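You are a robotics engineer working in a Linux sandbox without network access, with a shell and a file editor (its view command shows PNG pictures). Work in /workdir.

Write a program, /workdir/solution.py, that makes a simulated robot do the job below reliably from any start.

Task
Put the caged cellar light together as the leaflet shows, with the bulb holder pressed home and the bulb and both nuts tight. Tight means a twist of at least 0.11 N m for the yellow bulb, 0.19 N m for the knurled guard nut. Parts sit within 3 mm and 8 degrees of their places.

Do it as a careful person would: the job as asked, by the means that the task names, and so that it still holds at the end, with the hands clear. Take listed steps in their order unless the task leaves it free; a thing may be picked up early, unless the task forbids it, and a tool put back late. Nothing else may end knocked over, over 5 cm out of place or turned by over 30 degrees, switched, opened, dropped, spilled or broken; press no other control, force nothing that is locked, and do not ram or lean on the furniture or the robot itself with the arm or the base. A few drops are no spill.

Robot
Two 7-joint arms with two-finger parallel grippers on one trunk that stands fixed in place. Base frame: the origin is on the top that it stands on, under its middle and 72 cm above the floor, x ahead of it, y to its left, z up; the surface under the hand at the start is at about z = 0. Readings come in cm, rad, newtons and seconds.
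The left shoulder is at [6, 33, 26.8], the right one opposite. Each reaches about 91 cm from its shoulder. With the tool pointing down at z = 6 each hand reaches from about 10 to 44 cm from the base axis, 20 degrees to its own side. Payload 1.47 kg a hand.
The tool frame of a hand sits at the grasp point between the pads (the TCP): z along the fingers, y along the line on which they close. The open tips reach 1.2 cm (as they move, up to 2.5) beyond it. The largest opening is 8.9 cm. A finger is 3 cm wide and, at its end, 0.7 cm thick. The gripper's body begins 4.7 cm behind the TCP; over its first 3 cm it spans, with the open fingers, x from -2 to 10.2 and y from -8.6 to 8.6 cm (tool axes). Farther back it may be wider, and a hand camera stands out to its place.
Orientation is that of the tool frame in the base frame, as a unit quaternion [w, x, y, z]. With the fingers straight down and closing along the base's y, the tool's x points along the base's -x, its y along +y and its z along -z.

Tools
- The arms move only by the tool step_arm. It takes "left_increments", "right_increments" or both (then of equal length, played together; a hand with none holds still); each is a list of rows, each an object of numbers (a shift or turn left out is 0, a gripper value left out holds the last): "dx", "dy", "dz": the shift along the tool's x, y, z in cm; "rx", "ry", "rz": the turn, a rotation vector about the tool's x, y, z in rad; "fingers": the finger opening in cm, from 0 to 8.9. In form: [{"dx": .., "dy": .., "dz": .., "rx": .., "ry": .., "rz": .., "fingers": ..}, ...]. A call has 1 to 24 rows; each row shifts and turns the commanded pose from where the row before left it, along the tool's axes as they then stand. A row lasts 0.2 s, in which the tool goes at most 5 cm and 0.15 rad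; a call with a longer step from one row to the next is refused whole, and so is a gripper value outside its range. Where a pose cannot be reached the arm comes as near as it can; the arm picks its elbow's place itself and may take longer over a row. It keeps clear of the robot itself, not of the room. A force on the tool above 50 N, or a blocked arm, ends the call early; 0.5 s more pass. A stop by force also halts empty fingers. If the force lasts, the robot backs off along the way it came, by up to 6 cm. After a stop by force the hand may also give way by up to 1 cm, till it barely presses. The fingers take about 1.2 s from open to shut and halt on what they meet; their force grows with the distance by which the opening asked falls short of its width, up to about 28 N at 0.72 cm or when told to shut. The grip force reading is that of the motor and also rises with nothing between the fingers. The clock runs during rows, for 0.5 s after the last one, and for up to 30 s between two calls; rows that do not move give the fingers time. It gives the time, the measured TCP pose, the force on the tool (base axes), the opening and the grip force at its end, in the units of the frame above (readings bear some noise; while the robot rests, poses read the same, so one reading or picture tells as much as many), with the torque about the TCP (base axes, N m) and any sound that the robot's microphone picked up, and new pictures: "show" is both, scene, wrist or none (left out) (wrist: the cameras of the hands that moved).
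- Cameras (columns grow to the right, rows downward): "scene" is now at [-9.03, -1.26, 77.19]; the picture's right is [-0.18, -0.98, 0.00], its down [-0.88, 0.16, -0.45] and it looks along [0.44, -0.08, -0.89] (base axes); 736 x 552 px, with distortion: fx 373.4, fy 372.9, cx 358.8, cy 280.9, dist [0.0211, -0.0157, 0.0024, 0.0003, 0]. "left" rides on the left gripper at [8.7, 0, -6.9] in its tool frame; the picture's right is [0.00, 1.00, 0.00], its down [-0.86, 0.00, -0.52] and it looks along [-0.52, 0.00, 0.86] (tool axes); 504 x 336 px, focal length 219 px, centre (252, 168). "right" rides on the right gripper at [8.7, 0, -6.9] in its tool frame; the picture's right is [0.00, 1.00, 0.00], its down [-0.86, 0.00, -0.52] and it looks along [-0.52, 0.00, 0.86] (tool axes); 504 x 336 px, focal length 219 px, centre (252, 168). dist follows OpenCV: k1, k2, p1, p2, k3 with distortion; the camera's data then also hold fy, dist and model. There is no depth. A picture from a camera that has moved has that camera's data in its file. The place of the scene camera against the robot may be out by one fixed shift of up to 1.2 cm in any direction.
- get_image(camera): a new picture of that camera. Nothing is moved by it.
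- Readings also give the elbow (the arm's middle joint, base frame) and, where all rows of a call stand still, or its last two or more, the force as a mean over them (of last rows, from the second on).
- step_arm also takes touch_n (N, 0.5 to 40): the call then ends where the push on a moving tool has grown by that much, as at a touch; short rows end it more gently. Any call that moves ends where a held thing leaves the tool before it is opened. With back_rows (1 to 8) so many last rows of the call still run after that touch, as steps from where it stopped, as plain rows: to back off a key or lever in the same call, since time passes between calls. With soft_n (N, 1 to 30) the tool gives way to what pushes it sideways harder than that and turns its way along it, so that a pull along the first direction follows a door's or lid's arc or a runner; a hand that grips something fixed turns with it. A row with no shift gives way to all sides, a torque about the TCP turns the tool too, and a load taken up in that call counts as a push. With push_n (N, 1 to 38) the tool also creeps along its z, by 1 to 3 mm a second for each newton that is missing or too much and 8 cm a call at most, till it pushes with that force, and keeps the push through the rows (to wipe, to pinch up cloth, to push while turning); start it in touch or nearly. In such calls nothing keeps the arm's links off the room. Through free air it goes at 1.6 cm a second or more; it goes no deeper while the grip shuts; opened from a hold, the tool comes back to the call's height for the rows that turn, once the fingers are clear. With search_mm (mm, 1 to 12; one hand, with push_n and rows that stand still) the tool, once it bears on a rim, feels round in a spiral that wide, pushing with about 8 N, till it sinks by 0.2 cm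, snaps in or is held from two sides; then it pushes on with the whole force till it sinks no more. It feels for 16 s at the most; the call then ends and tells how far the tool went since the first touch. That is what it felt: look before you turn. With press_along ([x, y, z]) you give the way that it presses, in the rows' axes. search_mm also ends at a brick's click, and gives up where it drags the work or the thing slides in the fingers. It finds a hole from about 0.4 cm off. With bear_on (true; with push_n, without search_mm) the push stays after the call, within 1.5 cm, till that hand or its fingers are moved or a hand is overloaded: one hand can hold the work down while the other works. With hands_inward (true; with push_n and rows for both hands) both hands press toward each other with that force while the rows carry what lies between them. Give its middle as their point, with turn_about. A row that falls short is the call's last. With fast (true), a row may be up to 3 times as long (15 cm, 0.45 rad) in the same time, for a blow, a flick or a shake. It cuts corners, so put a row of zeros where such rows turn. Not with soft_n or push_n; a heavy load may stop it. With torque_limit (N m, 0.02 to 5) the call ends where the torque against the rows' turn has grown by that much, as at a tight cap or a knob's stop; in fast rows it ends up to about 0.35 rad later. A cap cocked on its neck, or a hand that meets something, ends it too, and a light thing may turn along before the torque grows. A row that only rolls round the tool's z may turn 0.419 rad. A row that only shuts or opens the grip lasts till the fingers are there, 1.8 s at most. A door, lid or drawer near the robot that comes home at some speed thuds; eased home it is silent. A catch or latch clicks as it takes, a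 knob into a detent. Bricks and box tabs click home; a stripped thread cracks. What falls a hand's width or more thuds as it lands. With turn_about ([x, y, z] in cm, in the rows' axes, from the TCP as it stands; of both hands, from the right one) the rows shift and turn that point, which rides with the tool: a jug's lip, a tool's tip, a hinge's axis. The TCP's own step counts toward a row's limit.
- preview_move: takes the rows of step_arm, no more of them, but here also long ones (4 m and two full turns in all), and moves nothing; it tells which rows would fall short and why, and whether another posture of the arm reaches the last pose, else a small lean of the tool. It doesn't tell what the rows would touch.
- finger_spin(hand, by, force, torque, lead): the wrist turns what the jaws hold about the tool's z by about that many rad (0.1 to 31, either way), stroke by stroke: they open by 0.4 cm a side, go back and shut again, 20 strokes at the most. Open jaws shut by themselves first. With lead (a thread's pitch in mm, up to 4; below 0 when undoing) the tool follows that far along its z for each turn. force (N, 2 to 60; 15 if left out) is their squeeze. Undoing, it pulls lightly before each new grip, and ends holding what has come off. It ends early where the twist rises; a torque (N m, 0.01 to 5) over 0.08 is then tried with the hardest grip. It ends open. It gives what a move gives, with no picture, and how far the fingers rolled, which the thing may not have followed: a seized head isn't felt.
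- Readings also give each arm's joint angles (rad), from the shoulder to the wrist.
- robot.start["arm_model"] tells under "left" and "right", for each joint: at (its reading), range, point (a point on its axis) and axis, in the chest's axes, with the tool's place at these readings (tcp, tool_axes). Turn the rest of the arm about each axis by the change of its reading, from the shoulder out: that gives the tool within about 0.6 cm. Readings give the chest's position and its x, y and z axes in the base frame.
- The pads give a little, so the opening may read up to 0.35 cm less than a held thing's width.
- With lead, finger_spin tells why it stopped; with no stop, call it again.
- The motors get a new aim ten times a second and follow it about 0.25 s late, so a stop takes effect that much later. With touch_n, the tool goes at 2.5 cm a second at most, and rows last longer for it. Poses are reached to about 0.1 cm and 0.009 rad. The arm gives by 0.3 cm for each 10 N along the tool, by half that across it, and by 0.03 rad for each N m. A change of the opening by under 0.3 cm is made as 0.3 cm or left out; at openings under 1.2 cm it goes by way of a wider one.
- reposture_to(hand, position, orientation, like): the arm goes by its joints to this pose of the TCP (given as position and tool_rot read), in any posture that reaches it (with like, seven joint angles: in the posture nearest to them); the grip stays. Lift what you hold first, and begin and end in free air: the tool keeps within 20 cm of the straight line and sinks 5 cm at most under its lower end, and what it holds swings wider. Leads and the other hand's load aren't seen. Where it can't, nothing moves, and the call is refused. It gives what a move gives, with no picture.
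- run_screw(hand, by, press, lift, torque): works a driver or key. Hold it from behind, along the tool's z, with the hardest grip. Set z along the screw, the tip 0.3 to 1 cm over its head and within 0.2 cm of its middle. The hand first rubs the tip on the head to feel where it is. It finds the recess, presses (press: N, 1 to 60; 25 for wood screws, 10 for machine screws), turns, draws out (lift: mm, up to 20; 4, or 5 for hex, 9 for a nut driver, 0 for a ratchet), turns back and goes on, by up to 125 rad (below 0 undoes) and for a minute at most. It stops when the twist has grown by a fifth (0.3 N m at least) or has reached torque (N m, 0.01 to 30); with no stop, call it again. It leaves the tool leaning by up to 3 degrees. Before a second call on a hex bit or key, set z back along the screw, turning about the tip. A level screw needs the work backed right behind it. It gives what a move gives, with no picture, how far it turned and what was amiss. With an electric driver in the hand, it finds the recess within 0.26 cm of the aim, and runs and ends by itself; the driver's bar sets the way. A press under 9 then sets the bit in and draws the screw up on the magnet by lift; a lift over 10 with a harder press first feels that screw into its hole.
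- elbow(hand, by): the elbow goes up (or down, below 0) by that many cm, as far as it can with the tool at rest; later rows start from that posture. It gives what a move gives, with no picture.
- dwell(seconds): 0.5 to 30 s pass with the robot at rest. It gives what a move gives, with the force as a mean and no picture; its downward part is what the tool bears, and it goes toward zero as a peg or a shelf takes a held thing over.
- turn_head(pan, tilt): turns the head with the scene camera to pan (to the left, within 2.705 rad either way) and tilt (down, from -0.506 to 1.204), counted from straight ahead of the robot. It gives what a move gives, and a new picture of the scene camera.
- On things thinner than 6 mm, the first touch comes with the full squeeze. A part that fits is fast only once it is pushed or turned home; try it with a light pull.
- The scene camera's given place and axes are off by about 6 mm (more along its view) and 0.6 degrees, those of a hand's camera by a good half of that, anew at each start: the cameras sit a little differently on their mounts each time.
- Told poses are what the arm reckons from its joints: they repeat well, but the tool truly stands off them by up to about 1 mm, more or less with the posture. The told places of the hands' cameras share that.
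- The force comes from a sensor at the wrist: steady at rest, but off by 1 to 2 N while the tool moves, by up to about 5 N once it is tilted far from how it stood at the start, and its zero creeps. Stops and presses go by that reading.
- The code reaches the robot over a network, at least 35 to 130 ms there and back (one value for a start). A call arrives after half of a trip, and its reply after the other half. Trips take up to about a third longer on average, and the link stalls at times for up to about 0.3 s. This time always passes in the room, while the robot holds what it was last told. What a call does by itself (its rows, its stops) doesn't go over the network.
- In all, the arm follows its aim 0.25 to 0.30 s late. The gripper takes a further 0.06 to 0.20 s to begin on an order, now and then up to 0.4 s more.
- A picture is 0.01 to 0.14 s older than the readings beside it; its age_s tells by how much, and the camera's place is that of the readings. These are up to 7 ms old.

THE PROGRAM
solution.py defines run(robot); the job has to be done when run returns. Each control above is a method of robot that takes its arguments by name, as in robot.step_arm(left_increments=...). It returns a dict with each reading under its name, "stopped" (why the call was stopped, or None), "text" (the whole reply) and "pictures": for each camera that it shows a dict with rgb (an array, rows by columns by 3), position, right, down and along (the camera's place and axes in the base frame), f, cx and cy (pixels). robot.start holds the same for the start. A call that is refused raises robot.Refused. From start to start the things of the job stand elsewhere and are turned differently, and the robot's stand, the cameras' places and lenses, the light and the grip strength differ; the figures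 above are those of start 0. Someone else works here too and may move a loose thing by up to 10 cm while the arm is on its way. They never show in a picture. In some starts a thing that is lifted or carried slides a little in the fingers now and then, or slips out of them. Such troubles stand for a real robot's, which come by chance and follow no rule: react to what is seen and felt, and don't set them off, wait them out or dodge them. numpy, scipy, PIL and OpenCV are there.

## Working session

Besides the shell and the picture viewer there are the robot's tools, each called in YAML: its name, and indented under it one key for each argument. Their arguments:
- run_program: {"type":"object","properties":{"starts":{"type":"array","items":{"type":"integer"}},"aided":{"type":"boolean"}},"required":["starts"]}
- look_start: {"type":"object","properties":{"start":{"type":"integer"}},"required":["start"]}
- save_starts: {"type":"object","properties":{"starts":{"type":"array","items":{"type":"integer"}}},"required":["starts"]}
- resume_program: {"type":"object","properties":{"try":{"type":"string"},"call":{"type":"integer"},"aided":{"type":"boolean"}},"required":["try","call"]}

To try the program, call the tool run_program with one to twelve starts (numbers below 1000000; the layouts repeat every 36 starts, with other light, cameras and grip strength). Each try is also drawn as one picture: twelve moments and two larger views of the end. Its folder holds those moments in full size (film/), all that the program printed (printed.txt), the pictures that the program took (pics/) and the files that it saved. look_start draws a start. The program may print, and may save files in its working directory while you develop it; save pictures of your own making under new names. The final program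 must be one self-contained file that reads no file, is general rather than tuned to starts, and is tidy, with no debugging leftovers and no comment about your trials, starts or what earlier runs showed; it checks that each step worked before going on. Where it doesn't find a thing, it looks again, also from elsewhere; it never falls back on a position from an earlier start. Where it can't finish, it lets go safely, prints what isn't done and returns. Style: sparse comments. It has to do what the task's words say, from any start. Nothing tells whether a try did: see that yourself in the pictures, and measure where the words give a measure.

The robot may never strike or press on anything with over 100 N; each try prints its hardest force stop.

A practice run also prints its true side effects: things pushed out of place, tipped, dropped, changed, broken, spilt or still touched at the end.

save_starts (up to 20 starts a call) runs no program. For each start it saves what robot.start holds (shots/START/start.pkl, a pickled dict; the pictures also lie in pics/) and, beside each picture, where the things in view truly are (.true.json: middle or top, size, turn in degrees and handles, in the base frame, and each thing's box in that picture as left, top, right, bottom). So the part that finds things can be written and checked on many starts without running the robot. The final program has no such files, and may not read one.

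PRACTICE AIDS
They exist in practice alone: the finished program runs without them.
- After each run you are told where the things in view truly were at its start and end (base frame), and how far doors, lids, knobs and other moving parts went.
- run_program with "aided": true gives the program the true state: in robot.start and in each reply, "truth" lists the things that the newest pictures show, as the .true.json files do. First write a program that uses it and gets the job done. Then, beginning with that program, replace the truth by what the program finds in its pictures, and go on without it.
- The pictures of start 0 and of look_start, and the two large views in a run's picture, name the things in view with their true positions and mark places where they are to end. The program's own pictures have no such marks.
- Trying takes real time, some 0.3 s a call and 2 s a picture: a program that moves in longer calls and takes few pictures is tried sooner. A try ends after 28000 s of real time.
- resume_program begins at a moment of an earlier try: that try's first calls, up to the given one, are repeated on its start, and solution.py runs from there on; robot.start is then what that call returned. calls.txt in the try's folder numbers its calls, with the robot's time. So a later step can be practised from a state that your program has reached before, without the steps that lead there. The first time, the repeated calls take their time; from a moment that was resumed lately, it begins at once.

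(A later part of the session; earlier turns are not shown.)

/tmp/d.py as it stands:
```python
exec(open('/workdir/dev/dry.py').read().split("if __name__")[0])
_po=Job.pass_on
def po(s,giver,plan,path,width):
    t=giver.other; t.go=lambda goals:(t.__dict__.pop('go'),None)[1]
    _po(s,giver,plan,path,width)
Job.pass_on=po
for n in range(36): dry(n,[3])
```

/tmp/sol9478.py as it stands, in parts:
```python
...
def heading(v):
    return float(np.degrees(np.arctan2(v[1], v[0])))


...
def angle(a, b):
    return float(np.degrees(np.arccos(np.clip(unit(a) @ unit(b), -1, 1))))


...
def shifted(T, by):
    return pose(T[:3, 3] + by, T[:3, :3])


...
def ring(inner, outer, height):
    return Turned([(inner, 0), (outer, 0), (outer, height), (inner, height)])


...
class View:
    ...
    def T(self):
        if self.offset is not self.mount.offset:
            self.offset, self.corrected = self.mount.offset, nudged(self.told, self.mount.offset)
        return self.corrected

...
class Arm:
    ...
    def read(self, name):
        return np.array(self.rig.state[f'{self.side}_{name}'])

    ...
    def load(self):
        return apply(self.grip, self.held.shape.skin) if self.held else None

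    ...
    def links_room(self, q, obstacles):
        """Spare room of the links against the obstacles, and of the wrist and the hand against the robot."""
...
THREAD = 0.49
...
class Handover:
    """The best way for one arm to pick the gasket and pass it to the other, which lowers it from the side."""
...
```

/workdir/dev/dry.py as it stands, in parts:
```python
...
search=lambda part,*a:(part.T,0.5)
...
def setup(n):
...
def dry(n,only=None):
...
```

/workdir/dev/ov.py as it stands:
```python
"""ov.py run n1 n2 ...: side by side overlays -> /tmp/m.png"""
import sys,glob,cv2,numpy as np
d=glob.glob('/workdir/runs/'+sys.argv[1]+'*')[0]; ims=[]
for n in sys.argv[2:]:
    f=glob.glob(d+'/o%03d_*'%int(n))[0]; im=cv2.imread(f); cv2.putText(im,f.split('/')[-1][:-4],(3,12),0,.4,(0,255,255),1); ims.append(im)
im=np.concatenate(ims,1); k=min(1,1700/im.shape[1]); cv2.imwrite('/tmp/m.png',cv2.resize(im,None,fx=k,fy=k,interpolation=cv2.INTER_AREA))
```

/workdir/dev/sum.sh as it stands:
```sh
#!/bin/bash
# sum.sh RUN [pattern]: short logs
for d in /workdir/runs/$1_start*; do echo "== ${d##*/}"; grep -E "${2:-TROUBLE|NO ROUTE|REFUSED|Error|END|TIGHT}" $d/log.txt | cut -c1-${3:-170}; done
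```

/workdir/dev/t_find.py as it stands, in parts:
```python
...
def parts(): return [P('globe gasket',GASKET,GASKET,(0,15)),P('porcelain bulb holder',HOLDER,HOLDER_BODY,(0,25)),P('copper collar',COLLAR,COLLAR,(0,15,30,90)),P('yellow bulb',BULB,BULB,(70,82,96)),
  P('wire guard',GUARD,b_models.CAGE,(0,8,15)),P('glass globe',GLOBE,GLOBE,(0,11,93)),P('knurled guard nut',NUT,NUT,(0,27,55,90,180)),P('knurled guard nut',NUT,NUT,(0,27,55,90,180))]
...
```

```bash
cd /workdir; dev/sum.sh 047 "TROUBLE(?! the [a-z ]* has left)|REFUSED|PREVIEW" 170; for s in 16 18 19 20 26 27 28 29; do echo == $s; grep "DROP\|TROUBLE" runs/047_start$s/log.txt | grep -v "has left" | cut -c1-100;  awk '/PHASE 2/{f=1} f' runs/047_start$s/log.txt | grep "LOCATED" | cut -c9-62; done; cat /tmp/aside.txt | cut -c1-150
```

```text
== 047_start16
  #139 reposture_to REFUSED it found no way there; nothing moved {'hand': 'right', 'position': [17.51, -32.8, 10.96], 'orientation': [0.2, 0.72, -0.65, -0.15], 'like': [0
PREVIEW right hand would fall short: row 11, 12 (row 11: the arm would meet the robot's body; short by 0.5 cm and 0.0 rad; no clear posture reaches the last pose from her
== 047_start18
== 047_start19
== 047_start20
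== 047_start26
== 047_start27
  #535 reposture_to REFUSED it found no way there; nothing moved {'hand': 'right', 'position': [30.62, -20.05, 25.33], 'orientation': [0.25, 0.75, -0.42, 0.44], 'like': [
PREVIEW every row is in reach
== 047_start28
  #226 reposture_to REFUSED it found no way there; nothing moved {'hand': 'left', 'position': [15.58, 10.27, 10.59], 'orientation': [0.28, -0.1, 0.92, -0.25], 'like': [0.
PREVIEW left hand would fall short: row 6, 7, 8, 9, 10, 11, 12 (row 6: the arm would meet the robot's body; short by 1.4 cm and 0.035 rad; no clear posture reaches the la
  #787 reposture_to REFUSED it found no way there; nothing moved {'hand': 'left', 'position': [32.26, -9.19, 21.22], 'orientation': [-0.15, 0.83, -0.48, -0.26], 'like': [
PREVIEW every row is in reach
== 047_start29
  #246 reposture_to REFUSED it found no way there; nothing moved {'hand': 'right', 'position': [12.51, -14.48, 19.54], 'orientation': [-0.03, 0.91, 0.06, 0.4], 'like': [1
PREVIEW every row is in reach
  #249 reposture_to REFUSED it found no way there; nothing moved {'hand': 'right', 'position': [11.17, -11.25, 9.54], 'orientation': [-0.03, 0.91, 0.06, 0.4], 'like': [1.
PREVIEW every row is in reach
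== 16
DROP bulb holder lift [ 31.3  -21.02   9.38] tilt 0.2 yaw -0.1
DROP collar lift [14.33 -1.52  9.59] tilt 15.6 yaw -174.4
TROUBLE reposture_to was refused: it found no way there; nothing moved
DROP bulb lift [ 16.52 -38.99   6.44] tilt 76.4 yaw 88.4
DROP gasket lift [21.2  18.76  7.68] tilt 0.2 yaw 0.1
DROP globe lift [38.85 -4.41  8.72] tilt 11.1 yaw -2.5
DROP guard lift [37.03 12.78  9.84] tilt 9.2 yaw -49.7
DROP left nut lift [ 18.99 -18.26   8.12] tilt 0.2 yaw 0.0
DROP right nut lift [ 40.98 -29.7    9.61] tilt 0.1 yaw -0.3
TROUBLE the bulb is not to be found
TROUBLE the bulb is not to be found
TROUBLE the bulb is not to be found
TROUBLE the bulb is not to be found
TROUBLE the bulb is not to be found
bulb holder [ 31.35 -21.05   3.2 ] tilt 0.0 yaw -0.1 l
collar [ 12.42 -12.91   0.  ] tilt 0.0 yaw 0.0 like 0.
gasket [21.52 18.27  2.  ] tilt 0.0 yaw 0.0 like 0.59 
globe [40.24 -3.71  0.  ] tilt 0.0 yaw 0.0 like 0.45 o
guard [38.88 12.59  0.85] tilt 7.7 yaw -46.2 like 0.48
left nut [ 19.11 -18.34   1.2 ] tilt 0.0 yaw -0.0 like
right nut [ 41.85 -25.89   1.5 ] tilt 180.0 yaw 180.0 
== 18
DROP bulb holder lift [ 36.2  -25.97   9.43] tilt 0.3 yaw 0.2
DROP collar lift [ 19.73 -11.57   5.11] tilt 18.2 yaw 176.7
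DROP bulb lift [ 39.11 -41.78   7.76] tilt 96.3 yaw -153.3
TROUBLE the hand did not come round the gasket
DROP gasket lift [26.26 13.79 11.33] tilt 0.1 yaw -0.0
DROP globe lift [18.45 -1.65 12.13] tilt 92.9 yaw -3.7
DROP guard lift [32.05  7.68  6.4 ] tilt 0.1 yaw -52.6
DROP left nut lift [ 22.1  -28.86   4.74] tilt 0.1 yaw -0.1
DROP right nut lift [ 17.45 -21.62   7.06] tilt 0.1 yaw -0.1
TROUBLE the bulb is not to be found
TROUBLE the bulb is not to be found
TROUBLE the bulb is not to be found
TROUBLE the bulb is not to be found
TROUBLE the bulb is not to be found
bulb holder [ 36.19 -25.92   3.2 ] tilt 0.0 yaw -0.0 l
collar [ 19.86 -12.06   0.61] tilt 16.4 yaw 144.3 like
gasket [25.67 13.37  2.  ] tilt 0.0 yaw -0.0 like 0.52
globe [18.91 -7.03  3.38] tilt 93.6 yaw -12.8 like 0.4
guard [32.23  7.6   1.1 ] tilt 0.1 yaw -56.8 like 0.53
left nut [ 22.04 -29.24   1.2 ] tilt 0.0 yaw -0.0 like
right nut [ 17.51 -22.11  -0.  ] tilt 0.0 yaw 0.0 like
== 19
DROP bulb holder lift [ 36.11 -26.09  11.84] tilt 0.2 yaw -0.1
DROP collar lift [20.75  2.68  9.42] tilt 25.0 yaw -178.0
DROP bulb lift [51.16 -9.22  9.32] tilt 82.1 yaw -160.7
DROP gasket lift [26.13 13.71  6.03] tilt 0.1 yaw 0.1
DROP globe lift [ 18.06 -14.7    5.77] tilt 10.3 yaw -176.4
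DROP guard lift [43.22 14.66  7.58] tilt 11.8 yaw -25.2
DROP left nut lift [ 16.51 -28.32   8.06] tilt 0.1 yaw -0.1
DROP right nut lift [ 41.81 -41.56  10.27] tilt 88.4 yaw -28.8
bulb holder [ 36.22 -26.05   3.2 ] tilt 0.0 yaw -0.0 l
collar [22.16  2.22  1.2 ] tilt 0.0 yaw 143.9 like 0.5
bulb [ 51.18 -15.35   1.1 ] tilt 81.2 yaw -150.5 like 
gasket [26.12 13.43  2.  ] tilt 0.0 yaw -0.0 like 0.63
globe [ 18.01 -14.67   0.56] tilt 9.9 yaw -0.3 like 0.
guard [43.82 14.67  0.78] tilt 10.3 yaw -21.6 like 0.5
left nut [ 19.95 -31.97   1.5 ] tilt 180.0 yaw 179.9 l
left nut [37.8  11.41  2.45] tilt 89.6 yaw -176.6 like
right nut [ 40.51 -39.65   2.53] tilt 91.0 yaw -12.6 l
right nut [ 28.88 -37.29   2.35] tilt 89.3 yaw 83.3 li
== 20
DROP bulb holder lift [ 36.31 -25.95   8.88] tilt 0.2 yaw 0.2
DROP collar lift [ 19.98 -31.63   4.15] tilt 20.4 yaw -178.7
DROP bulb lift [39.46 -4.78 12.05] tilt 95.1 yaw -158.6
DROP gasket lift [26.15 13.97  5.83] tilt 0.1 yaw -0.0
DROP globe lift [17.37 -3.89  6.02] tilt 0.3 yaw -0.0
DROP guard lift [37.06 14.65  7.4 ] tilt 0.3 yaw -7.8
TROUBLE the hand did not come round the left nut
DROP left nut lift [23.78 -9.63  9.76] tilt 0.2 yaw -0.1
DROP right nut lift [ 45.06 -14.16   4.12] tilt 0.2 yaw 0.2
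bulb holder [ 36.16 -25.8    3.2 ] tilt 0.0 yaw 0.1 li
collar [ 20.55 -31.48   0.84] tilt 24.2 yaw -1.1 like 
collar [ 22.87 -34.97   1.2 ] tilt 0.0 yaw 0.0 like 0.
bulb [42.42 -3.58  1.15] tilt 81.3 yaw 14.6 like 0.60 
gasket [25.92 13.68  2.  ] tilt 0.0 yaw 0.0 like 0.60 
globe [17.09 -3.76 -0.  ] tilt 0.0 yaw -0.0 like 0.47 
guard [37.04 14.65  1.11] tilt 0.0 yaw -3.1 like 0.48 
left nut [23.79 -9.53  1.2 ] tilt 0.0 yaw 120.1 like 0
right nut [ 45.13 -14.2    0.  ] tilt 0.0 yaw -120.4 l
== 26
DROP bulb holder lift [ 31.23 -20.92   8.69] tilt 0.3 yaw -0.0
DROP collar lift [39.39 -4.98  6.77] tilt 0.1 yaw 0.2
DROP bulb lift [ 36.94 -25.27   4.75] tilt 82.4 yaw -41.6
DROP gasket lift [21.13 18.87 11.82] tilt 0.2 yaw 0.0
DROP globe lift [11.72 12.04  5.02] tilt 0.2 yaw 0.1
DROP guard lift [33.22 18.35  6.65] tilt 0.2 yaw -0.3
DROP left nut lift [ 21.19 -21.41  10.04] tilt 0.2 yaw 0.0
DROP right nut lift [ 15.54 -11.07   7.5 ] tilt 26.8 yaw -171.9
bulb holder [ 31.28 -20.91   3.2 ] tilt 0.0 yaw 0.0 li
collar [39.57 -4.44 -0.  ] tilt 0.0 yaw -0.0 like 0.57
bulb [ 38.82 -21.2    1.15] tilt 82.3 yaw -15.3 like 0
gasket [22.16 17.97  2.  ] tilt 0.0 yaw 0.0 like 0.53 
globe [11.67 12.08  0.  ] tilt 0.0 yaw 60.1 like 0.39 
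globe [11.44 11.42  0.  ] tilt 0.0 yaw -0.0 like 0.41 
guard [33.25 18.39  1.11] tilt 0.0 yaw 3.5 like 0.49 o
left nut [ 21.17 -21.39   1.2 ] tilt 0.0 yaw -0.0 like
right nut [ 15.85 -11.23   0.59] tilt 54.6 yaw -163.9 
right nut [15.94 -9.71  1.14] tilt 90.5 yaw 0.2 like 0
== 27
DROP bulb holder lift [ 36.17 -36.04  13.03] tilt 0.1 yaw 0.2
DROP collar lift [ 21.24 -15.09   4.23] tilt 0.1 yaw 0.0
DROP bulb lift [ 18.36 -49.87   5.7 ] tilt 81.7 yaw 113.7
DROP gasket lift [26.12  3.77 11.79] tilt 0.1 yaw -0.0
DROP globe lift [18.04 -5.45 10.13] tilt 10.5 yaw -180.0
DROP guard lift [38.09  5.85 10.56] tilt 0.2 yaw 0.5
TROUBLE the left arm finds no free way
TROUBLE the left arm finds no free way
TROUBLE the left arm finds no free way
DROP right nut lift [ 23.12 -50.84   9.78] tilt 0.2 yaw -0.0
TROUBLE reposture_to was refused: it found no way there; nothing moved
TROUBLE the hand did not come round the globe
TROUBLE the hand did not come round the globe
bulb holder [ 36.07 -36.     3.2 ] tilt 0.0 yaw 0.1 li
collar [ 21.25 -15.28   1.2 ] tilt 0.0 yaw 0.0 like 0.
bulb [ 15.29 -51.34   1.27] tilt 82.6 yaw 149.5 like 0
bulb [ 14.48 -14.79   1.17] tilt 82.5 yaw 90.6 like 0.
gasket [25.72  3.07  2.  ] tilt 0.0 yaw -0.0 like 0.59
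globe [  8.82 -22.98   3.48] tilt 93.9 yaw -26.7 like 
globe [  8.71 -23.01   3.58] tilt 93.4 yaw -25.0 like 
globe [  8.62 -22.96   3.58] tilt 92.8 yaw -22.9 like 
guard [38.07  5.76  1.1 ] tilt 0.1 yaw 0.4 like 0.51 o
left nut [ 17.45 -24.24  -0.  ] tilt 0.0 yaw -0.0 like
right nut [ 24.15 -50.31   2.55] tilt 91.0 yaw -177.0 
== 28
DROP bulb holder lift [ 31.16 -21.15   6.44] tilt 0.3 yaw 0.2
DROP collar lift [ 39.83 -18.01   9.3 ] tilt 0.2 yaw -0.1
DROP bulb lift [ 18.11 -26.1    9.86] tilt 95.9 yaw -14.5
DROP gasket lift [21.24 18.75  9.83] tilt 0.1 yaw 0.1
TROUBLE reposture_to was refused: it found no way there; nothing moved
TROUBLE the left arm finds no free way
TROUBLE the left arm finds no free way
DROP guard lift [36.53 16.18  6.49] tilt 16.1 yaw 6.6
DROP left nut lift [ 40.6  -24.46   8.99] tilt 0.0 yaw -0.0
DROP right nut lift [ 22.14 -38.32   7.56] tilt 0.2 yaw 0.1
TROUBLE reposture_to was refused: it found no way there; nothing moved
bulb holder [ 31.26 -21.13   3.2 ] tilt 0.0 yaw -0.1 l
collar [ 39.76 -18.13  -0.  ] tilt 0.0 yaw 0.0 like 0.
bulb [ 22.46 -28.23   2.18] tilt 81.3 yaw 165.1 like 0
bulb [ 10.28 -19.28   1.09] tilt 82.3 yaw 89.4 like 0.
gasket [21.72 18.21  2.  ] tilt 0.0 yaw 0.0 like 0.63 
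globe [13.37  7.96  3.42] tilt 93.3 yaw 0.3 like 0.45 
globe [ 7.82 -9.59  3.57] tilt 93.4 yaw 90.1 like 0.46
guard [37.53 16.16  1.  ] tilt 12.9 yaw 3.8 like 0.55 
left nut [ 40.56 -24.22  -0.  ] tilt 0.0 yaw -119.8 li
right nut [ 27.19 -38.51   0.  ] tilt 0.0 yaw -179.2 l
== 29
DROP bulb holder lift [ 36.23 -26.05   8.95] tilt 0.2 yaw -0.1
DROP collar lift [ 45.68 -28.93   7.93] tilt 0.2 yaw -0.1
TROUBLE the hand did not come round the bulb
TROUBLE the hand did not come round the bulb
TROUBLE the hand did not come round the bulb
DROP gasket lift [26.34 13.76  8.99] tilt 0.1 yaw 0.0
TROUBLE reposture_to was refused: it found no way there; nothing moved
TROUBLE reposture_to was refused: it found no way there; nothing moved
DROP globe lift [ 18.6  -10.29  10.01] tilt 92.6 yaw 3.2
DROP guard lift [37.4  11.69  4.16] tilt 0.2 yaw -13.9
DROP left nut lift [ 29.08 -40.46   4.35] tilt 0.3 yaw 0.1
DROP right nut lift [ 44.76 -21.79   3.14] tilt 0.1 yaw -0.1
TROUBLE the hand did not come round the bulb
TROUBLE the hand did not come round the bulb
bulb holder [ 36.33 -26.02   3.2 ] tilt 0.0 yaw -0.0 l
collar [ 45.77 -28.95   0.  ] tilt 0.0 yaw -0.0 like 0
bulb [52.96 -5.41  1.2 ] tilt 81.8 yaw -104.6 like 0.5
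bulb [52.95 -5.4   1.17] tilt 82.0 yaw -105.6 like 0.5
bulb [52.95 -5.43  1.17] tilt 82.2 yaw -105.0 like 0.5
gasket [26.07 14.11  2.  ] tilt 0.0 yaw -0.0 like 0.64
globe [20.94 -9.39  3.58] tilt 93.7 yaw 0.4 like 0.45 
guard [37.39 11.71  1.59] tilt 0.4 yaw -10.5 like 0.46
left nut [ 29.16 -40.48   1.2 ] tilt 0.0 yaw -0.0 like
right nut [ 44.8 -21.7   0. ] tilt 0.0 yaw -120.1 like
0 ga[ASIDE w28,46,115 1s] t83 n47 p16 cpu2
1 ga[ASIDE w28,46,99 1s] t84 n46 p16 cpu1
2 ga[ASIDE det1 w28,46,115 1s] t84 n48 p16 cpu2
3 ga[ASIDE w28,46,107 1s] t87 n47 p16 cpu2
4 ga[ASIDE w28,46,115 1s] t78 n48 p16 cpu1
5 ga[ASIDE w28,46,51 1s] t82 n47 p16 cpu2
6 ga[det1 ASIDE w28,46,131 2s] t89 n46 p16 cpu2
7 ga[ASIDE w28,46,99 1s] t85 n48 p16 cpu1
8 ga[ASIDE det1*2 w28,46,91 2s] t84 n46 p16 cpu2
9 ga[ASIDE w28,46,67 1s] t82 n47 p16 cpu1
10 ga[ASIDE w28,46,99 1s] t85 n49 p16 cpu2
11 ga[ASIDE w28,46,131 1s] t87 n50 p16 cpu1
12 ga[det1*5 ASIDE*3 detX(2s)*9 noroutel1(2s)*6 noroutel0(2s)*4 detX*9 noroutel0(1s)*5 !left noway*4 noroutel1(1s)*3 FAILED 35s] t209 n107 p17 cpu35
13 ga[ASIDE det1 w28,46,107 2s] t82 n48 p16 cpu2
14 ga[ASIDE w28,46,99 1s] t84 n49 p16 cpu1
15 ga[ASIDE w28,46,99 1s] t87 n48 p16 cpu1
16 ga[ASIDE w28,46,99 1s] t85 n49 p16 cpu2
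17 ga[ASIDE det1 w28,46,115 1s] t84 n49 p16 cpu2
18 ga[ASIDE det1 w28,46,115 1s] t83 n47 p16 cpu2
19 ga[ASIDE w28,46,99 1s] t84 n46 p16 cpu2
20 ga[ASIDE det1 w28,46,115 1s] t83 n48 p16 cpu2
21 ga[ASIDE*3 detX(2s)*18 noroutel1(2s)*9 noroutel0(2s)*9 !left noway*4 FAILED 36s] t207 n103 p17 cpu36
22 ga[ASIDE det1*2 w28,46,91 2s] t78 n47 p16 cpu2
23 ga[ASIDE w28,46,51 1s] t82 n47 p16 cpu1
24 ga[ASIDE det1*2 w28,46,91 2s] t84 n47 p16 cpu2
25 ga[ASIDE det1 w28,46,115 1s] t84 n49 p16 cpu2
26 ga[ASIDE w28,46,116 1s] t80 n45 p16 cpu2
27 ga[ASIDE w28,46,115 1s] t82 n48 p16 cpu2
28 ga[ASIDE det1 w28,46,91 det2 2s] t83 n47 p16 cpu3
29 ga[ASIDE w28,46,99 1s] t86 n48 p16 cpu2
30 ga[ASIDE w28,46,51 1s] t82 n47 p16 cpu2
31 ga[ASIDE w28,46,51 2s] t85 n48 p16 cpu2
32 ga[ASIDE w28,46,131 1s] t86 n47 p16 cpu2
33 ga[ASIDE w28,46,115 2s] t83 n47 p16 cpu2
34 ga[ASIDE w28,46,124 2s] t91 n50 p16 cpu2
35 ga[ASIDE w28,46,59 2s] t87 n50 p16 cpu2grep: warning: ? at start of expression
grep: warning: ? at start of expression
grep: warning: ? at start of expression
grep: warning: ? at start of expression
grep: warning: ? at start of expression
grep: warning: ? at start of expression
grep: warning: ? at start of expression
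grep: warning: ? at start of expression
```

```bash
cd /workdir; grep -n -B12 -A1 "did not come round the bulb" runs/047_start29/log.txt | cut -c1-170 | grep -v "repost" | cut -d- -f2- | head -70; echo; grep -n -B8 -A1 "did not come round the globe" runs/047_start27/log.txt | cut -c1-170 | grep -v "repost" | cut -d- -f2-
```

```text
search bulb 2 [52.94 -5.35  1.23] tilt 82.4 yaw -104.5 0.62
LOCATED bulb [52.94 -5.35  1.21] tilt 82.1 yaw -104.5 like 0.62 o003 cpu 40
PLAN bulb right cost 3.2 gap 0.0 tilts 37 45 final cpu 42
  #133 t252 step_a r 1  [47.   -7.75 21.11] F [ 0.2 -0.6 -0.1] Tz 0.030 w 5.8 
  #138 t259 step_a r 8 {'touch_n': 6} [ 50.66 -11.88   4.35] F [ 0.4 -0.1  0.3] Tz 0.060 w 5.8 
  #139 t261 step_a r 5 {'touch_n': 5} [ 50.65 -11.92   3.72] F [-0.4 -0.6  0.7] Tz 0.030 w 5.8 STOP stopped in row 5 (right hand): touch
  #140 t263 step_a r 9  [ 50.67 -11.85   9.02] F [ 0.2 -0.5 -0.2] Tz 0.050 w 5.8 
156:TROUBLE the hand did not come round the bulb
-
search bulb 2 [52.95 -5.42  1.21] tilt 82.1 yaw -105.2 0.56
LOCATED bulb [52.94 -5.42  1.21] tilt 82.1 yaw -105.3 like 0.56 o004 cpu 45
PLAN bulb right cost 3.2 gap 0.0 tilts 37 45 final cpu 47
  #159 t293 step_a r 8 {'touch_n': 6} [ 50.7  -11.93   4.33] F [ 0.5 -0.2  0.2] Tz 0.060 w 5.8 
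  #160 t295 step_a r 4 {'touch_n': 5} [ 50.65 -11.92   3.71] F [ 0.6 -0.1 -0.3] Tz 0.070 w 5.8 STOP stopped in row 4 (right hand): touch
  #161 t297 step_a r 9  [ 50.63 -11.88   9.11] F [ 0.4  0.  -0.1] Tz 0.060 w 5.8 
177:TROUBLE the hand did not come round the bulb
-
search bulb 2 [52.92 -5.39  1.22] tilt 82.5 yaw -105.8 0.57
LOCATED bulb [52.93 -5.38  1.21] tilt 82.4 yaw -105.5 like 0.56 o005 cpu 50
PLAN bulb right cost 4.0 gap 0.0 tilts 28 54 final cpu 52
  #179 t328 step_a r 8 {'touch_n': 6} [ 50.94 -12.05   4.83] F [ 0.5 -0.4 -0.3] Tz 0.050 w 5.8 
  #180 t329 step_a r 5 {'touch_n': 5} [ 50.94 -12.02   4.16] F [-0.5 -0.2  0.3] Tz 0.050 w 5.8 STOP stopped in row 5 (right hand): touch
  #181 t332 step_a r 10  [ 50.94 -12.09   9.68] F [ 0.3 -0.2 -0.4] Tz 0.040 w 5.8 
197:TROUBLE the hand did not come round the bulb
-
search bulb 2 [52.95 -5.41  1.21] tilt 82.0 yaw -105.0 0.56
LOCATED bulb [52.96 -5.41  1.2 ] tilt 81.8 yaw -104.6 like 0.56 o020 cpu 131
PLAN bulb right cost 3.9 gap 0.0 tilts 28 54 final cpu 135
  #526 t950 step_a r 1  [49.34 -4.97 18.75] F [ 0.7 -0.2 -0.5] Tz -0.050 w 5.83 
  #531 t957 step_a r 8 {'touch_n': 6} [ 51.02 -12.01   4.73] F [ 0.9 -0.7 -0.3] Tz 0.090 w 5.83 
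  #532 t959 step_a r 4 {'touch_n': 5} [ 51.   -11.94   4.21] F [ 1.1 -0.5 -0.2] Tz 0.100 w 5.83 STOP stopped in row 4 (right hand): touch
  #533 t961 step_a r 9  [ 50.97 -12.01   9.42] F [ 0.9 -0.7 -0.2] Tz 0.080 w 5.83 
562:TROUBLE the hand did not come round the bulb
-
search bulb 2 [52.94 -5.4   1.18] tilt 82.1 yaw -105.6 0.56
LOCATED bulb [52.95 -5.4   1.17] tilt 82.0 yaw -105.6 like 0.56 o021 cpu 140
PLAN bulb right cost 3.9 gap 0.0 tilts 28 54 final cpu 144
  #551 t994 step_a r 8 {'touch_n': 6} [ 51.01 -11.95   4.64] F [ 0.8 -0.4 -0.2] Tz 0.060 w 5.83 
  #552 t996 step_a r 4 {'touch_n': 5} [ 51.03 -11.94   4.06] F [ 0.5 -0.1 -0.5] Tz 0.050 w 5.83 STOP stopped in row 4 (right hand): touch
  #553 t998 step_a r 9  [ 50.99 -11.99   9.39] F [ 0.8 -0.5 -1. ] Tz 0.060 w 5.83 
582:TROUBLE the hand did not come round the bulb

NO ROUTE right True [ 0.3  -0.24  0.2   2.45  0.29  1.81  2.15] [ 1.89 -0.35  0.34  2.84 -0.16  1.28 -0.32]
  #651 t1165 step_a r 8 {'touch_n': 6} [  2.62 -19.12   4.7 ] F [-0.4 -0.1  0. ] Tz 0.050 w 7.61 
  #652 t1166 step_a r 4 {'touch_n': 5} [  2.64 -19.16   3.45] F [-0.5 -0.2  0. ] Tz 0.060 w 7.61 
STAYS globe 0.5 False 0.09 o033
  #654 t1169 step_a r 10  [  2.55 -19.15   9.41] F [-0.1 -0.1 -0.2] Tz 0.040 w 7.61 
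677:TROUBLE the hand did not come round the globe
-
  #673 t1202 step_a r 8 {'touch_n': 6} [  2.44 -19.14   4.83] F [ 0.  -0.1 -0.1] Tz 0.020 w 7.61 
  #674 t1204 step_a r 5 {'touch_n': 5} [  2.43 -19.11   3.64] F [-0.1 -0.1 -0.1] Tz 0.030 w 7.61 
STAYS globe 0.5 False 0.06 o035
  #676 t1206 step_a r 10  [  2.52 -19.13   9.58] F [-0.1 -0.5 -0.3] Tz 0.050 w 7.61 
699:TROUBLE the hand did not come round the globe
```

```bash
cd /workdir; grep -n "NO ROUTE\|PLAN\|TROUBLE\|REFUSED\|PREVIEW" runs/047_start27/log.txt | sed -n '10,45p' | cut -c1-200; echo; grep -n "NO ROUTE\|PLAN\|TROUBLE\|REFUSED\|PREVIEW" runs/047_start28/log.txt | sed -n '6,45p' | cut -c1-300; grep -n -B6 "TROUBLE" runs/047_start20/log.txt | awk '/collar/' | cut -c1-150;  awk '/PHASE 2/{f=1} f' runs/047_start26/log.txt | grep -B4 TROUBLE | cut -c1-170
```

```text
294:PLAN guard right cost 1.8 gap 0.0 tilts 0 0 final cpu 58
311:TROUBLE the guard has left the hand
346:PLAN left nut left cost 3.5 gap 0.0 tilts 0 0 final cpu 78
350:TROUBLE the left arm finds no free way
360:PLAN left nut left cost 3.5 gap 0.0 tilts 0 0 final cpu 86
363:TROUBLE the left arm finds no free way
373:PLAN left nut left cost 3.5 gap 0.0 tilts 0 0 final cpu 94
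377:TROUBLE the left arm finds no free way
386:PLAN right nut right cost 2.5 gap 0.0 tilts 15 15 final cpu 103
402:TROUBLE the right nut has left the hand
436:PLAN bulb holder right cost 1.0 gap 0.0 tilts 0 0 final cpu 113
480:PLAN collar left cost 2.6 gap 0.0 tilts 0 0 final cpu 121
523:PLAN bulb right cost 5.0 gap 0.0 tilts 17 17 hold 0 rest [ 14.67 -14.66   1.2 ] tilt 82.0 yaw 90.0 cpu 135
553:PLAN bulb right cost 3.3 gap 0.0 tilts 21 61 final cpu 144
564:  #535 reposture_to REFUSED it found no way there; nothing moved {'hand': 'right', 'position': [30.62, -20.05, 25.33], 'orientation': [0.25, 0.75, -0.42, 0.44], 'like': [1.34, -0.3, -0.14, 2.5, -0
565:TROUBLE reposture_to was refused: it found no way there; nothing moved
566:PREVIEW every row is in reach
666:PLAN globe right cost 3.7 gap 0.0 tilts 40 54 final cpu 166
669:NO ROUTE right True [ 0.3  -0.24  0.2   2.45  0.29  1.81  2.15] [ 1.89 -0.35  0.34  2.84 -0.16  1.28 -0.32]
677:TROUBLE the hand did not come round the globe
688:PLAN globe right cost 3.6 gap 0.0 tilts 39 54 final cpu 179
699:TROUBLE the hand did not come round the globe
710:PLAN globe right cost 4.1 gap 0.0 tilts 39 54 final cpu 191
760:PLAN guard right cost 1.8 gap 0.0 tilts 0 0 final cpu 200
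803:PLAN left nut left cost 4.3 gap 0.0 tilts 15 15 final cpu 214
857:PLAN right nut right cost 5.1 gap 0.0 tilts 46 45 final cpu 227

158:TROUBLE the bulb has left the hand
208:TROUBLE the gasket has left the hand
244:PLAN globe left cost 7.8 gap 0.0 tilts 37 37 hold 0 rest [  8.2  -20.69   3.52] tilt 93.7 yaw -90.0 cpu 65
247:NO ROUTE left True [ 0.85 -0.2   0.3   2.31  0.24  1.43  0.36] [ 0.78 -0.82  0.93  2.9  -2.59 -0.36  1.32]
248:NO ROUTE left True [ 0.85 -0.2   0.3   2.31  0.24  1.43  0.36] [ 1.16 -0.45  1.13  2.91  2.5  -0.37  2.97]
249:NO ROUTE left False [ 0.85 -0.2   0.3   2.31  0.24  1.43  0.36] [ 0.78 -0.82  0.93  2.9  -2.59 -0.36  1.32]
250:NO ROUTE left False [ 0.85 -0.2   0.3   2.31  0.24  1.43  0.36] [ 1.16 -0.45  1.13  2.91  2.5  -0.37  2.97]
252:NO ROUTE left True [ 0.84 -0.26  0.29  2.13  0.24  1.66  0.38] [ 0.78 -0.82  0.93  2.9  -2.59 -0.36  1.32]
253:NO ROUTE left True [ 0.84 -0.26  0.29  2.13  0.24  1.66  0.38] [ 1.16 -0.45  1.13  2.91  2.5  -0.37  2.97]
256:  #226 reposture_to REFUSED it found no way there; nothing moved {'hand': 'left', 'position': [15.58, 10.27, 10.59], 'orientation': [0.28, -0.1, 0.92, -0.25], 'like': [0.61, -0.9, 1.06, 2.94, -2.7, -0.28, 1.47]} from [0.33, -1.025, 0.599, 2.866, -2.728, -0.22, 1.229]
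257:TROUBLE reposture_to was refused: it found no way there; nothing moved
258:PREVIEW left hand would fall short: row 6, 7, 8, 9, 10, 11, 12 (row 6: the arm would meet the robot's body; short by 1.4 cm and 0.035 rad; no clear posture reaches the last pose from here; it does with the to
269:PLAN globe left cost 8.2 gap 0.0 tilts 36 37 hold 0 rest [  8.2  -20.69   3.52] tilt 93.7 yaw -90.0 cpu 75
270:NO ROUTE left True [ 1.35  0.23 -0.22  2.02  0.28  1.6  -1.81] [ 0.78 -0.81  0.92  2.89 -2.6  -0.36  1.32]
271:NO ROUTE left True [ 1.35  0.23 -0.22  2.02  0.28  1.6  -1.81] [ 1.16 -0.45  1.12  2.91  2.5  -0.37  2.97]
272:NO ROUTE left False [ 1.35  0.23 -0.22  2.02  0.28  1.6  -1.81] [ 0.78 -0.81  0.92  2.89 -2.6  -0.36  1.32]
273:NO ROUTE left False [ 1.35  0.23 -0.22  2.02  0.28  1.6  -1.81] [ 1.16 -0.45  1.12  2.91  2.5  -0.37  2.97]
275:NO ROUTE left True [ 1.32  0.13 -0.2   1.9   0.26  1.8  -1.75] [ 0.78 -0.81  0.92  2.89 -2.6  -0.36  1.32]
276:NO ROUTE left True [ 1.32  0.13 -0.2   1.9   0.26  1.8  -1.75] [ 1.16 -0.45  1.12  2.91  2.5  -0.37  2.97]
277:NO ROUTE left False [ 1.32  0.13 -0.2   1.9   0.26  1.8  -1.75] [ 0.78 -0.81  0.92  2.89 -2.6  -0.36  1.32]
278:NO ROUTE left False [ 1.32  0.13 -0.2   1.9   0.26  1.8  -1.75] [ 1.16 -0.45  1.12  2.91  2.5  -0.37  2.97]
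280:NO ROUTE left True [ 1.3   0.1  -0.18  1.72  0.27  2.01 -1.7 ] [ 0.78 -0.81  0.92  2.89 -2.6  -0.36  1.32]
281:NO ROUTE left True [ 1.3   0.1  -0.18  1.72  0.27  2.01 -1.7 ] [ 1.16 -0.45  1.12  2.91  2.5  -0.37  2.97]
282:NO ROUTE left False [ 1.3   0.1  -0.18  1.72  0.27  2.01 -1.7 ] [ 0.78 -0.81  0.92  2.89 -2.6  -0.36  1.32]
283:NO ROUTE left False [ 1.3   0.1  -0.18  1.72  0.27  2.01 -1.7 ] [ 1.16 -0.45  1.12  2.91  2.5  -0.37  2.97]
284:TROUBLE the left arm finds no free way
295:PLAN globe left cost 8.0 gap 0.0 tilts 36 37 hold 0 rest [  8.2  -20.69   3.52] tilt 93.7 yaw -90.0 cpu 90
296:NO ROUTE left True [ 0.91 -0.15  0.26  2.35  0.24  1.35  0.36] [ 0.78 -0.82  0.93  2.89 -2.59 -0.36  1.32]
297:NO ROUTE left True [ 0.91 -0.15  0.26  2.35  0.24  1.35  0.36] [ 1.15 -0.45  1.13  2.91  2.5  -0.37  2.97]
298:NO ROUTE left False [ 0.91 -0.15  0.26  2.35  0.24  1.35  0.36] [ 0.78 -0.82  0.93  2.89 -2.59 -0.36  1.32]
299:NO ROUTE left False [ 0.91 -0.15  0.26  2.35  0.24  1.35  0.36] [ 1.15 -0.45  1.13  2.91  2.5  -0.37  2.97]
301:NO ROUTE left True [ 0.89 -0.24  0.25  2.19  0.24  1.59  0.38] [ 0.78 -0.82  0.93  2.89 -2.59 -0.36  1.32]
302:NO ROUTE left True [ 0.89 -0.24  0.25  2.19  0.24  1.59  0.38] [ 1.15 -0.45  1.13  2.91  2.5  -0.37  2.97]
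303:NO ROUTE left False [ 0.89 -0.24  0.25  2.19  0.24  1.59  0.38] [ 0.78 -0.82  0.93  2.89 -2.59 -0.36  1.32]
304:NO ROUTE left False [ 0.89 -0.24  0.25  2.19  0.24  1.59  0.38] [ 1.15 -0.45  1.13  2.91  2.5  -0.37  2.97]
306:NO ROUTE left True [ 0.88 -0.26  0.24  1.98  0.24  1.81  0.41] [ 0.78 -0.82  0.93  2.89 -2.59 -0.36  1.32]
307:NO ROUTE left True [ 0.88 -0.26  0.24  1.98  0.24  1.81  0.41] [ 1.15 -0.45  1.13  2.91  2.5  -0.37  2.97]
308:NO ROUTE left False [ 0.88 -0.26  0.24  1.98  0.24  1.81  0.41] [ 0.78 -0.82  0.93  2.89 -2.59 -0.36  1.32]
309:NO ROUTE left False [ 0.88 -0.26  0.24  1.98  0.24  1.81  0.41] [ 1.15 -0.45  1.13  2.91  2.5  -0.37  2.97]
310:TROUBLE the left arm finds no free way
104-DROP collar lift [ 19.98 -31.63   4.15] tilt 20.4 yaw -178.7
108:TROUBLE the collar has left the hand
540-STAYS collar 0.5 True 0.30 
546:TROUBLE the collar has left the hand
STAYS globe 0.5 True 0.43 
  #621 t1070 step_a r 1  [11.7  12.07  7.57] F [ 0.2 -0.7  2.3] Tz 0.030 w 6.0 
  #622 t1072 step_a r 5 {'touch_n': 12} [11.68 12.1   9.58] F [ 0.4 -0.1 -1.1] Tz 0.010 w 6.0 
  #623 t1074 step_a r 5  [11.66 12.24 14.21] F [-0.2 -3.7 13.4] Tz -0.040 w 0.0 STOP stopped in row 5 (right hand): the held thing left the tool
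TROUBLE the globe has left the hand
--
STAYS right nut 0.5 True 0.39 
  #790 t1339 step_a l 1  [ 13.78 -10.99   2.94] F [-0.4 -0.5  0.9] Tz 0.010 w 2.33 
  #791 t1341 step_a l 5 {'touch_n': 12} [ 13.79 -10.98   4.94] F [-0.3  0.  -0.2] Tz -0.010 w 2.33 
  #792 t1342 step_a l 5  [ 13.82 -10.97   7.99] F [-0.4  0.1  0.5] Tz 0.010 w 0.0 STOP stopped in row 4 (left hand): the held thing left the tool
TROUBLE the right nut has left the hand
```

```bash
cd /workdir; export OMP_NUM_THREADS=1 OPENBLAS_NUM_THREADS=1; cat > /tmp/f.py <<'E'
exec(open('/workdir/dev/dry.py').read().split("if __name__")[0])
for n in (12,21):
    job=setup(n)
    for p in job.parts[:3]: p.T,p.seated=shifted(job.base.T@p.seat,-THREAD*bool(p.torque)*Z),True
    print(n,[(p.name,p.middle) for p in job.parts[4:]],job.base.T[:3,3],job.leaflet.T[:3,3])
    seen={}
    _c=Handover.consider
    def c(s,arm,q,path,ring,gap,cost):
        s.cost=np.inf; _c(s,arm,q,path,ring,gap,cost)
        key=(arm.side,round(angle(ring[:3,2],Z)),round(gap,1))
        seen.setdefault(key,[]).append((round(s.cost,1),round(heading(ring[:3,0])),round(arm.links_room(q,s.here.obstacles)[0],1))); s.cost=9
    Handover.consider=c
    Handover(job,job.parts[3]); Handover.consider=_c
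    for k,v in seen.items(): print(k,[tuple(map(float,x)) for x in sorted(v)[:6]])
E
python /tmp/f.py; python dev/ov.py 047_start27 33 35; cp /tmp/m.png /tmp/m1.png;  python dev/ov.py 047_start29 3 20
python - <<'E'
import pickle,glob,json,re,numpy as np
for f in sorted(glob.glob('/workdir/runs/04[467]_start*/snap_explored.pkl')):
    n=int(re.search(r'start(\d+)',f)[1]); T=pickle.load(open(f,'rb'))['things'][4]
    tr=[t for g in glob.glob(f'/workdir/shots/{n}/pics/*.true.json') for t in (lambda d:d if isinstance(d,list) else d.get('things',d))(json.load(open(g))) if 'cellar light leaflet' in str(t.get('name'))]
    if T is None or not tr: print(n,None); continue
    t=tr[0]; print(n,np.round(T[:3,3]-[*t['middle'][:2],0],2),round(np.degrees(np.arctan2(T[1,0],T[0,0]))-90-[v for k,v in t.items() if 'turn' in k][0],1),end='; ')
E
```

```text
12 [('globe', array([12.35,  0.08,  5.6 ])), ('guard', array([39.94, 14.11,  7.12])), ('left nut', array([ 39.89, -12.16,   0.75])), ('right nut', array([ 31.18, -37.63,   1.18]))] [26.17 -5.95  0.  ] [57.8 -3.1  0. ]
('left', 8, np.float64(1.6)) [(inf, -152.0, 0.8)]
('right', 8, np.float64(2.5)) [(4.3, -48.0, 4.0)]
('right', 11, np.float64(1.9)) [(4.3, -48.0, 4.0)]
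('right', 11, np.float64(2.4)) [(5.1, -72.0, 4.0), (5.1, -64.0, 4.0), (5.1, -56.0, 4.0), (5.2, -72.0, 4.0), (5.2, -64.0, 4.0), (5.2, -56.0, 4.0)]
('right', 14, np.float64(2.3)) [(6.0, -64.0, 4.0), (6.1, -72.0, 4.0), (6.1, -72.0, 4.0), (6.1, -64.0, 4.0), (6.1, -56.0, 4.0), (6.2, -56.0, 4.0)]
21 [('globe', array([16.4 , -1.94,  5.6 ])), ('guard', array([36.09,  8.96,  7.6 ])), ('left nut', array([ 37.54, -40.63,   2.  ])), ('right nut', array([ 22.64, -42.82,   0.75]))] [ 31.25 -11.08   0.01] [59.5 -6.8  0. ]
('left', 8, np.float64(1.6)) [(3.5, -168.0, 0.9), (inf, -160.0, 0.5)]
('left', 8, np.float64(2.0)) [(4.3, -168.0, 0.8), (inf, -160.0, 0.5)]
('left', 8, np.float64(2.5)) [(5.3, -168.0, 0.7), (inf, -160.0, 0.3)]
('right', 8, np.float64(2.5)) [(4.4, -48.0, 4.0), (5.1, -176.0, 1.1)]
('left', 11, np.float64(1.9)) [(inf, -168.0, 1.2), (inf, -160.0, 0.5)]
('right', 11, np.float64(1.9)) [(4.3, -48.0, 4.0), (5.1, -176.0, 1.4)]
('left', 11, np.float64(2.4)) [(inf, -168.0, 1.1), (inf, -160.0, 0.5)]
('right', 11, np.float64(2.4)) [(4.8, -72.0, 4.0), (4.8, -64.0, 4.0), (4.8, -56.0, 4.0), (4.9, -72.0, 4.0), (4.9, -56.0, 4.0), (5.0, -64.0, 4.0)]
('right', 14, np.float64(1.8)) [(4.8, -72.0, 4.0), (4.8, -64.0, 4.0), (4.9, -72.0, 4.0), (4.9, -56.0, 4.0), (5.0, -64.0, 4.0), (5.0, -56.0, 4.0)]
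('left', 14, np.float64(2.3)) [(inf, -160.0, 0.6)]
('right', 14, np.float64(2.3)) [(5.6, -72.0, 4.0), (5.7, -64.0, 4.0), (5.8, -72.0, 4.0), (5.9, -64.0, 4.0), (5.9, -56.0, 4.0), (6.0, -56.0, 4.0)]Traceback (most recent call last):
  File "<stdin>", line 6, in <module>
KeyError: 'middle'
```

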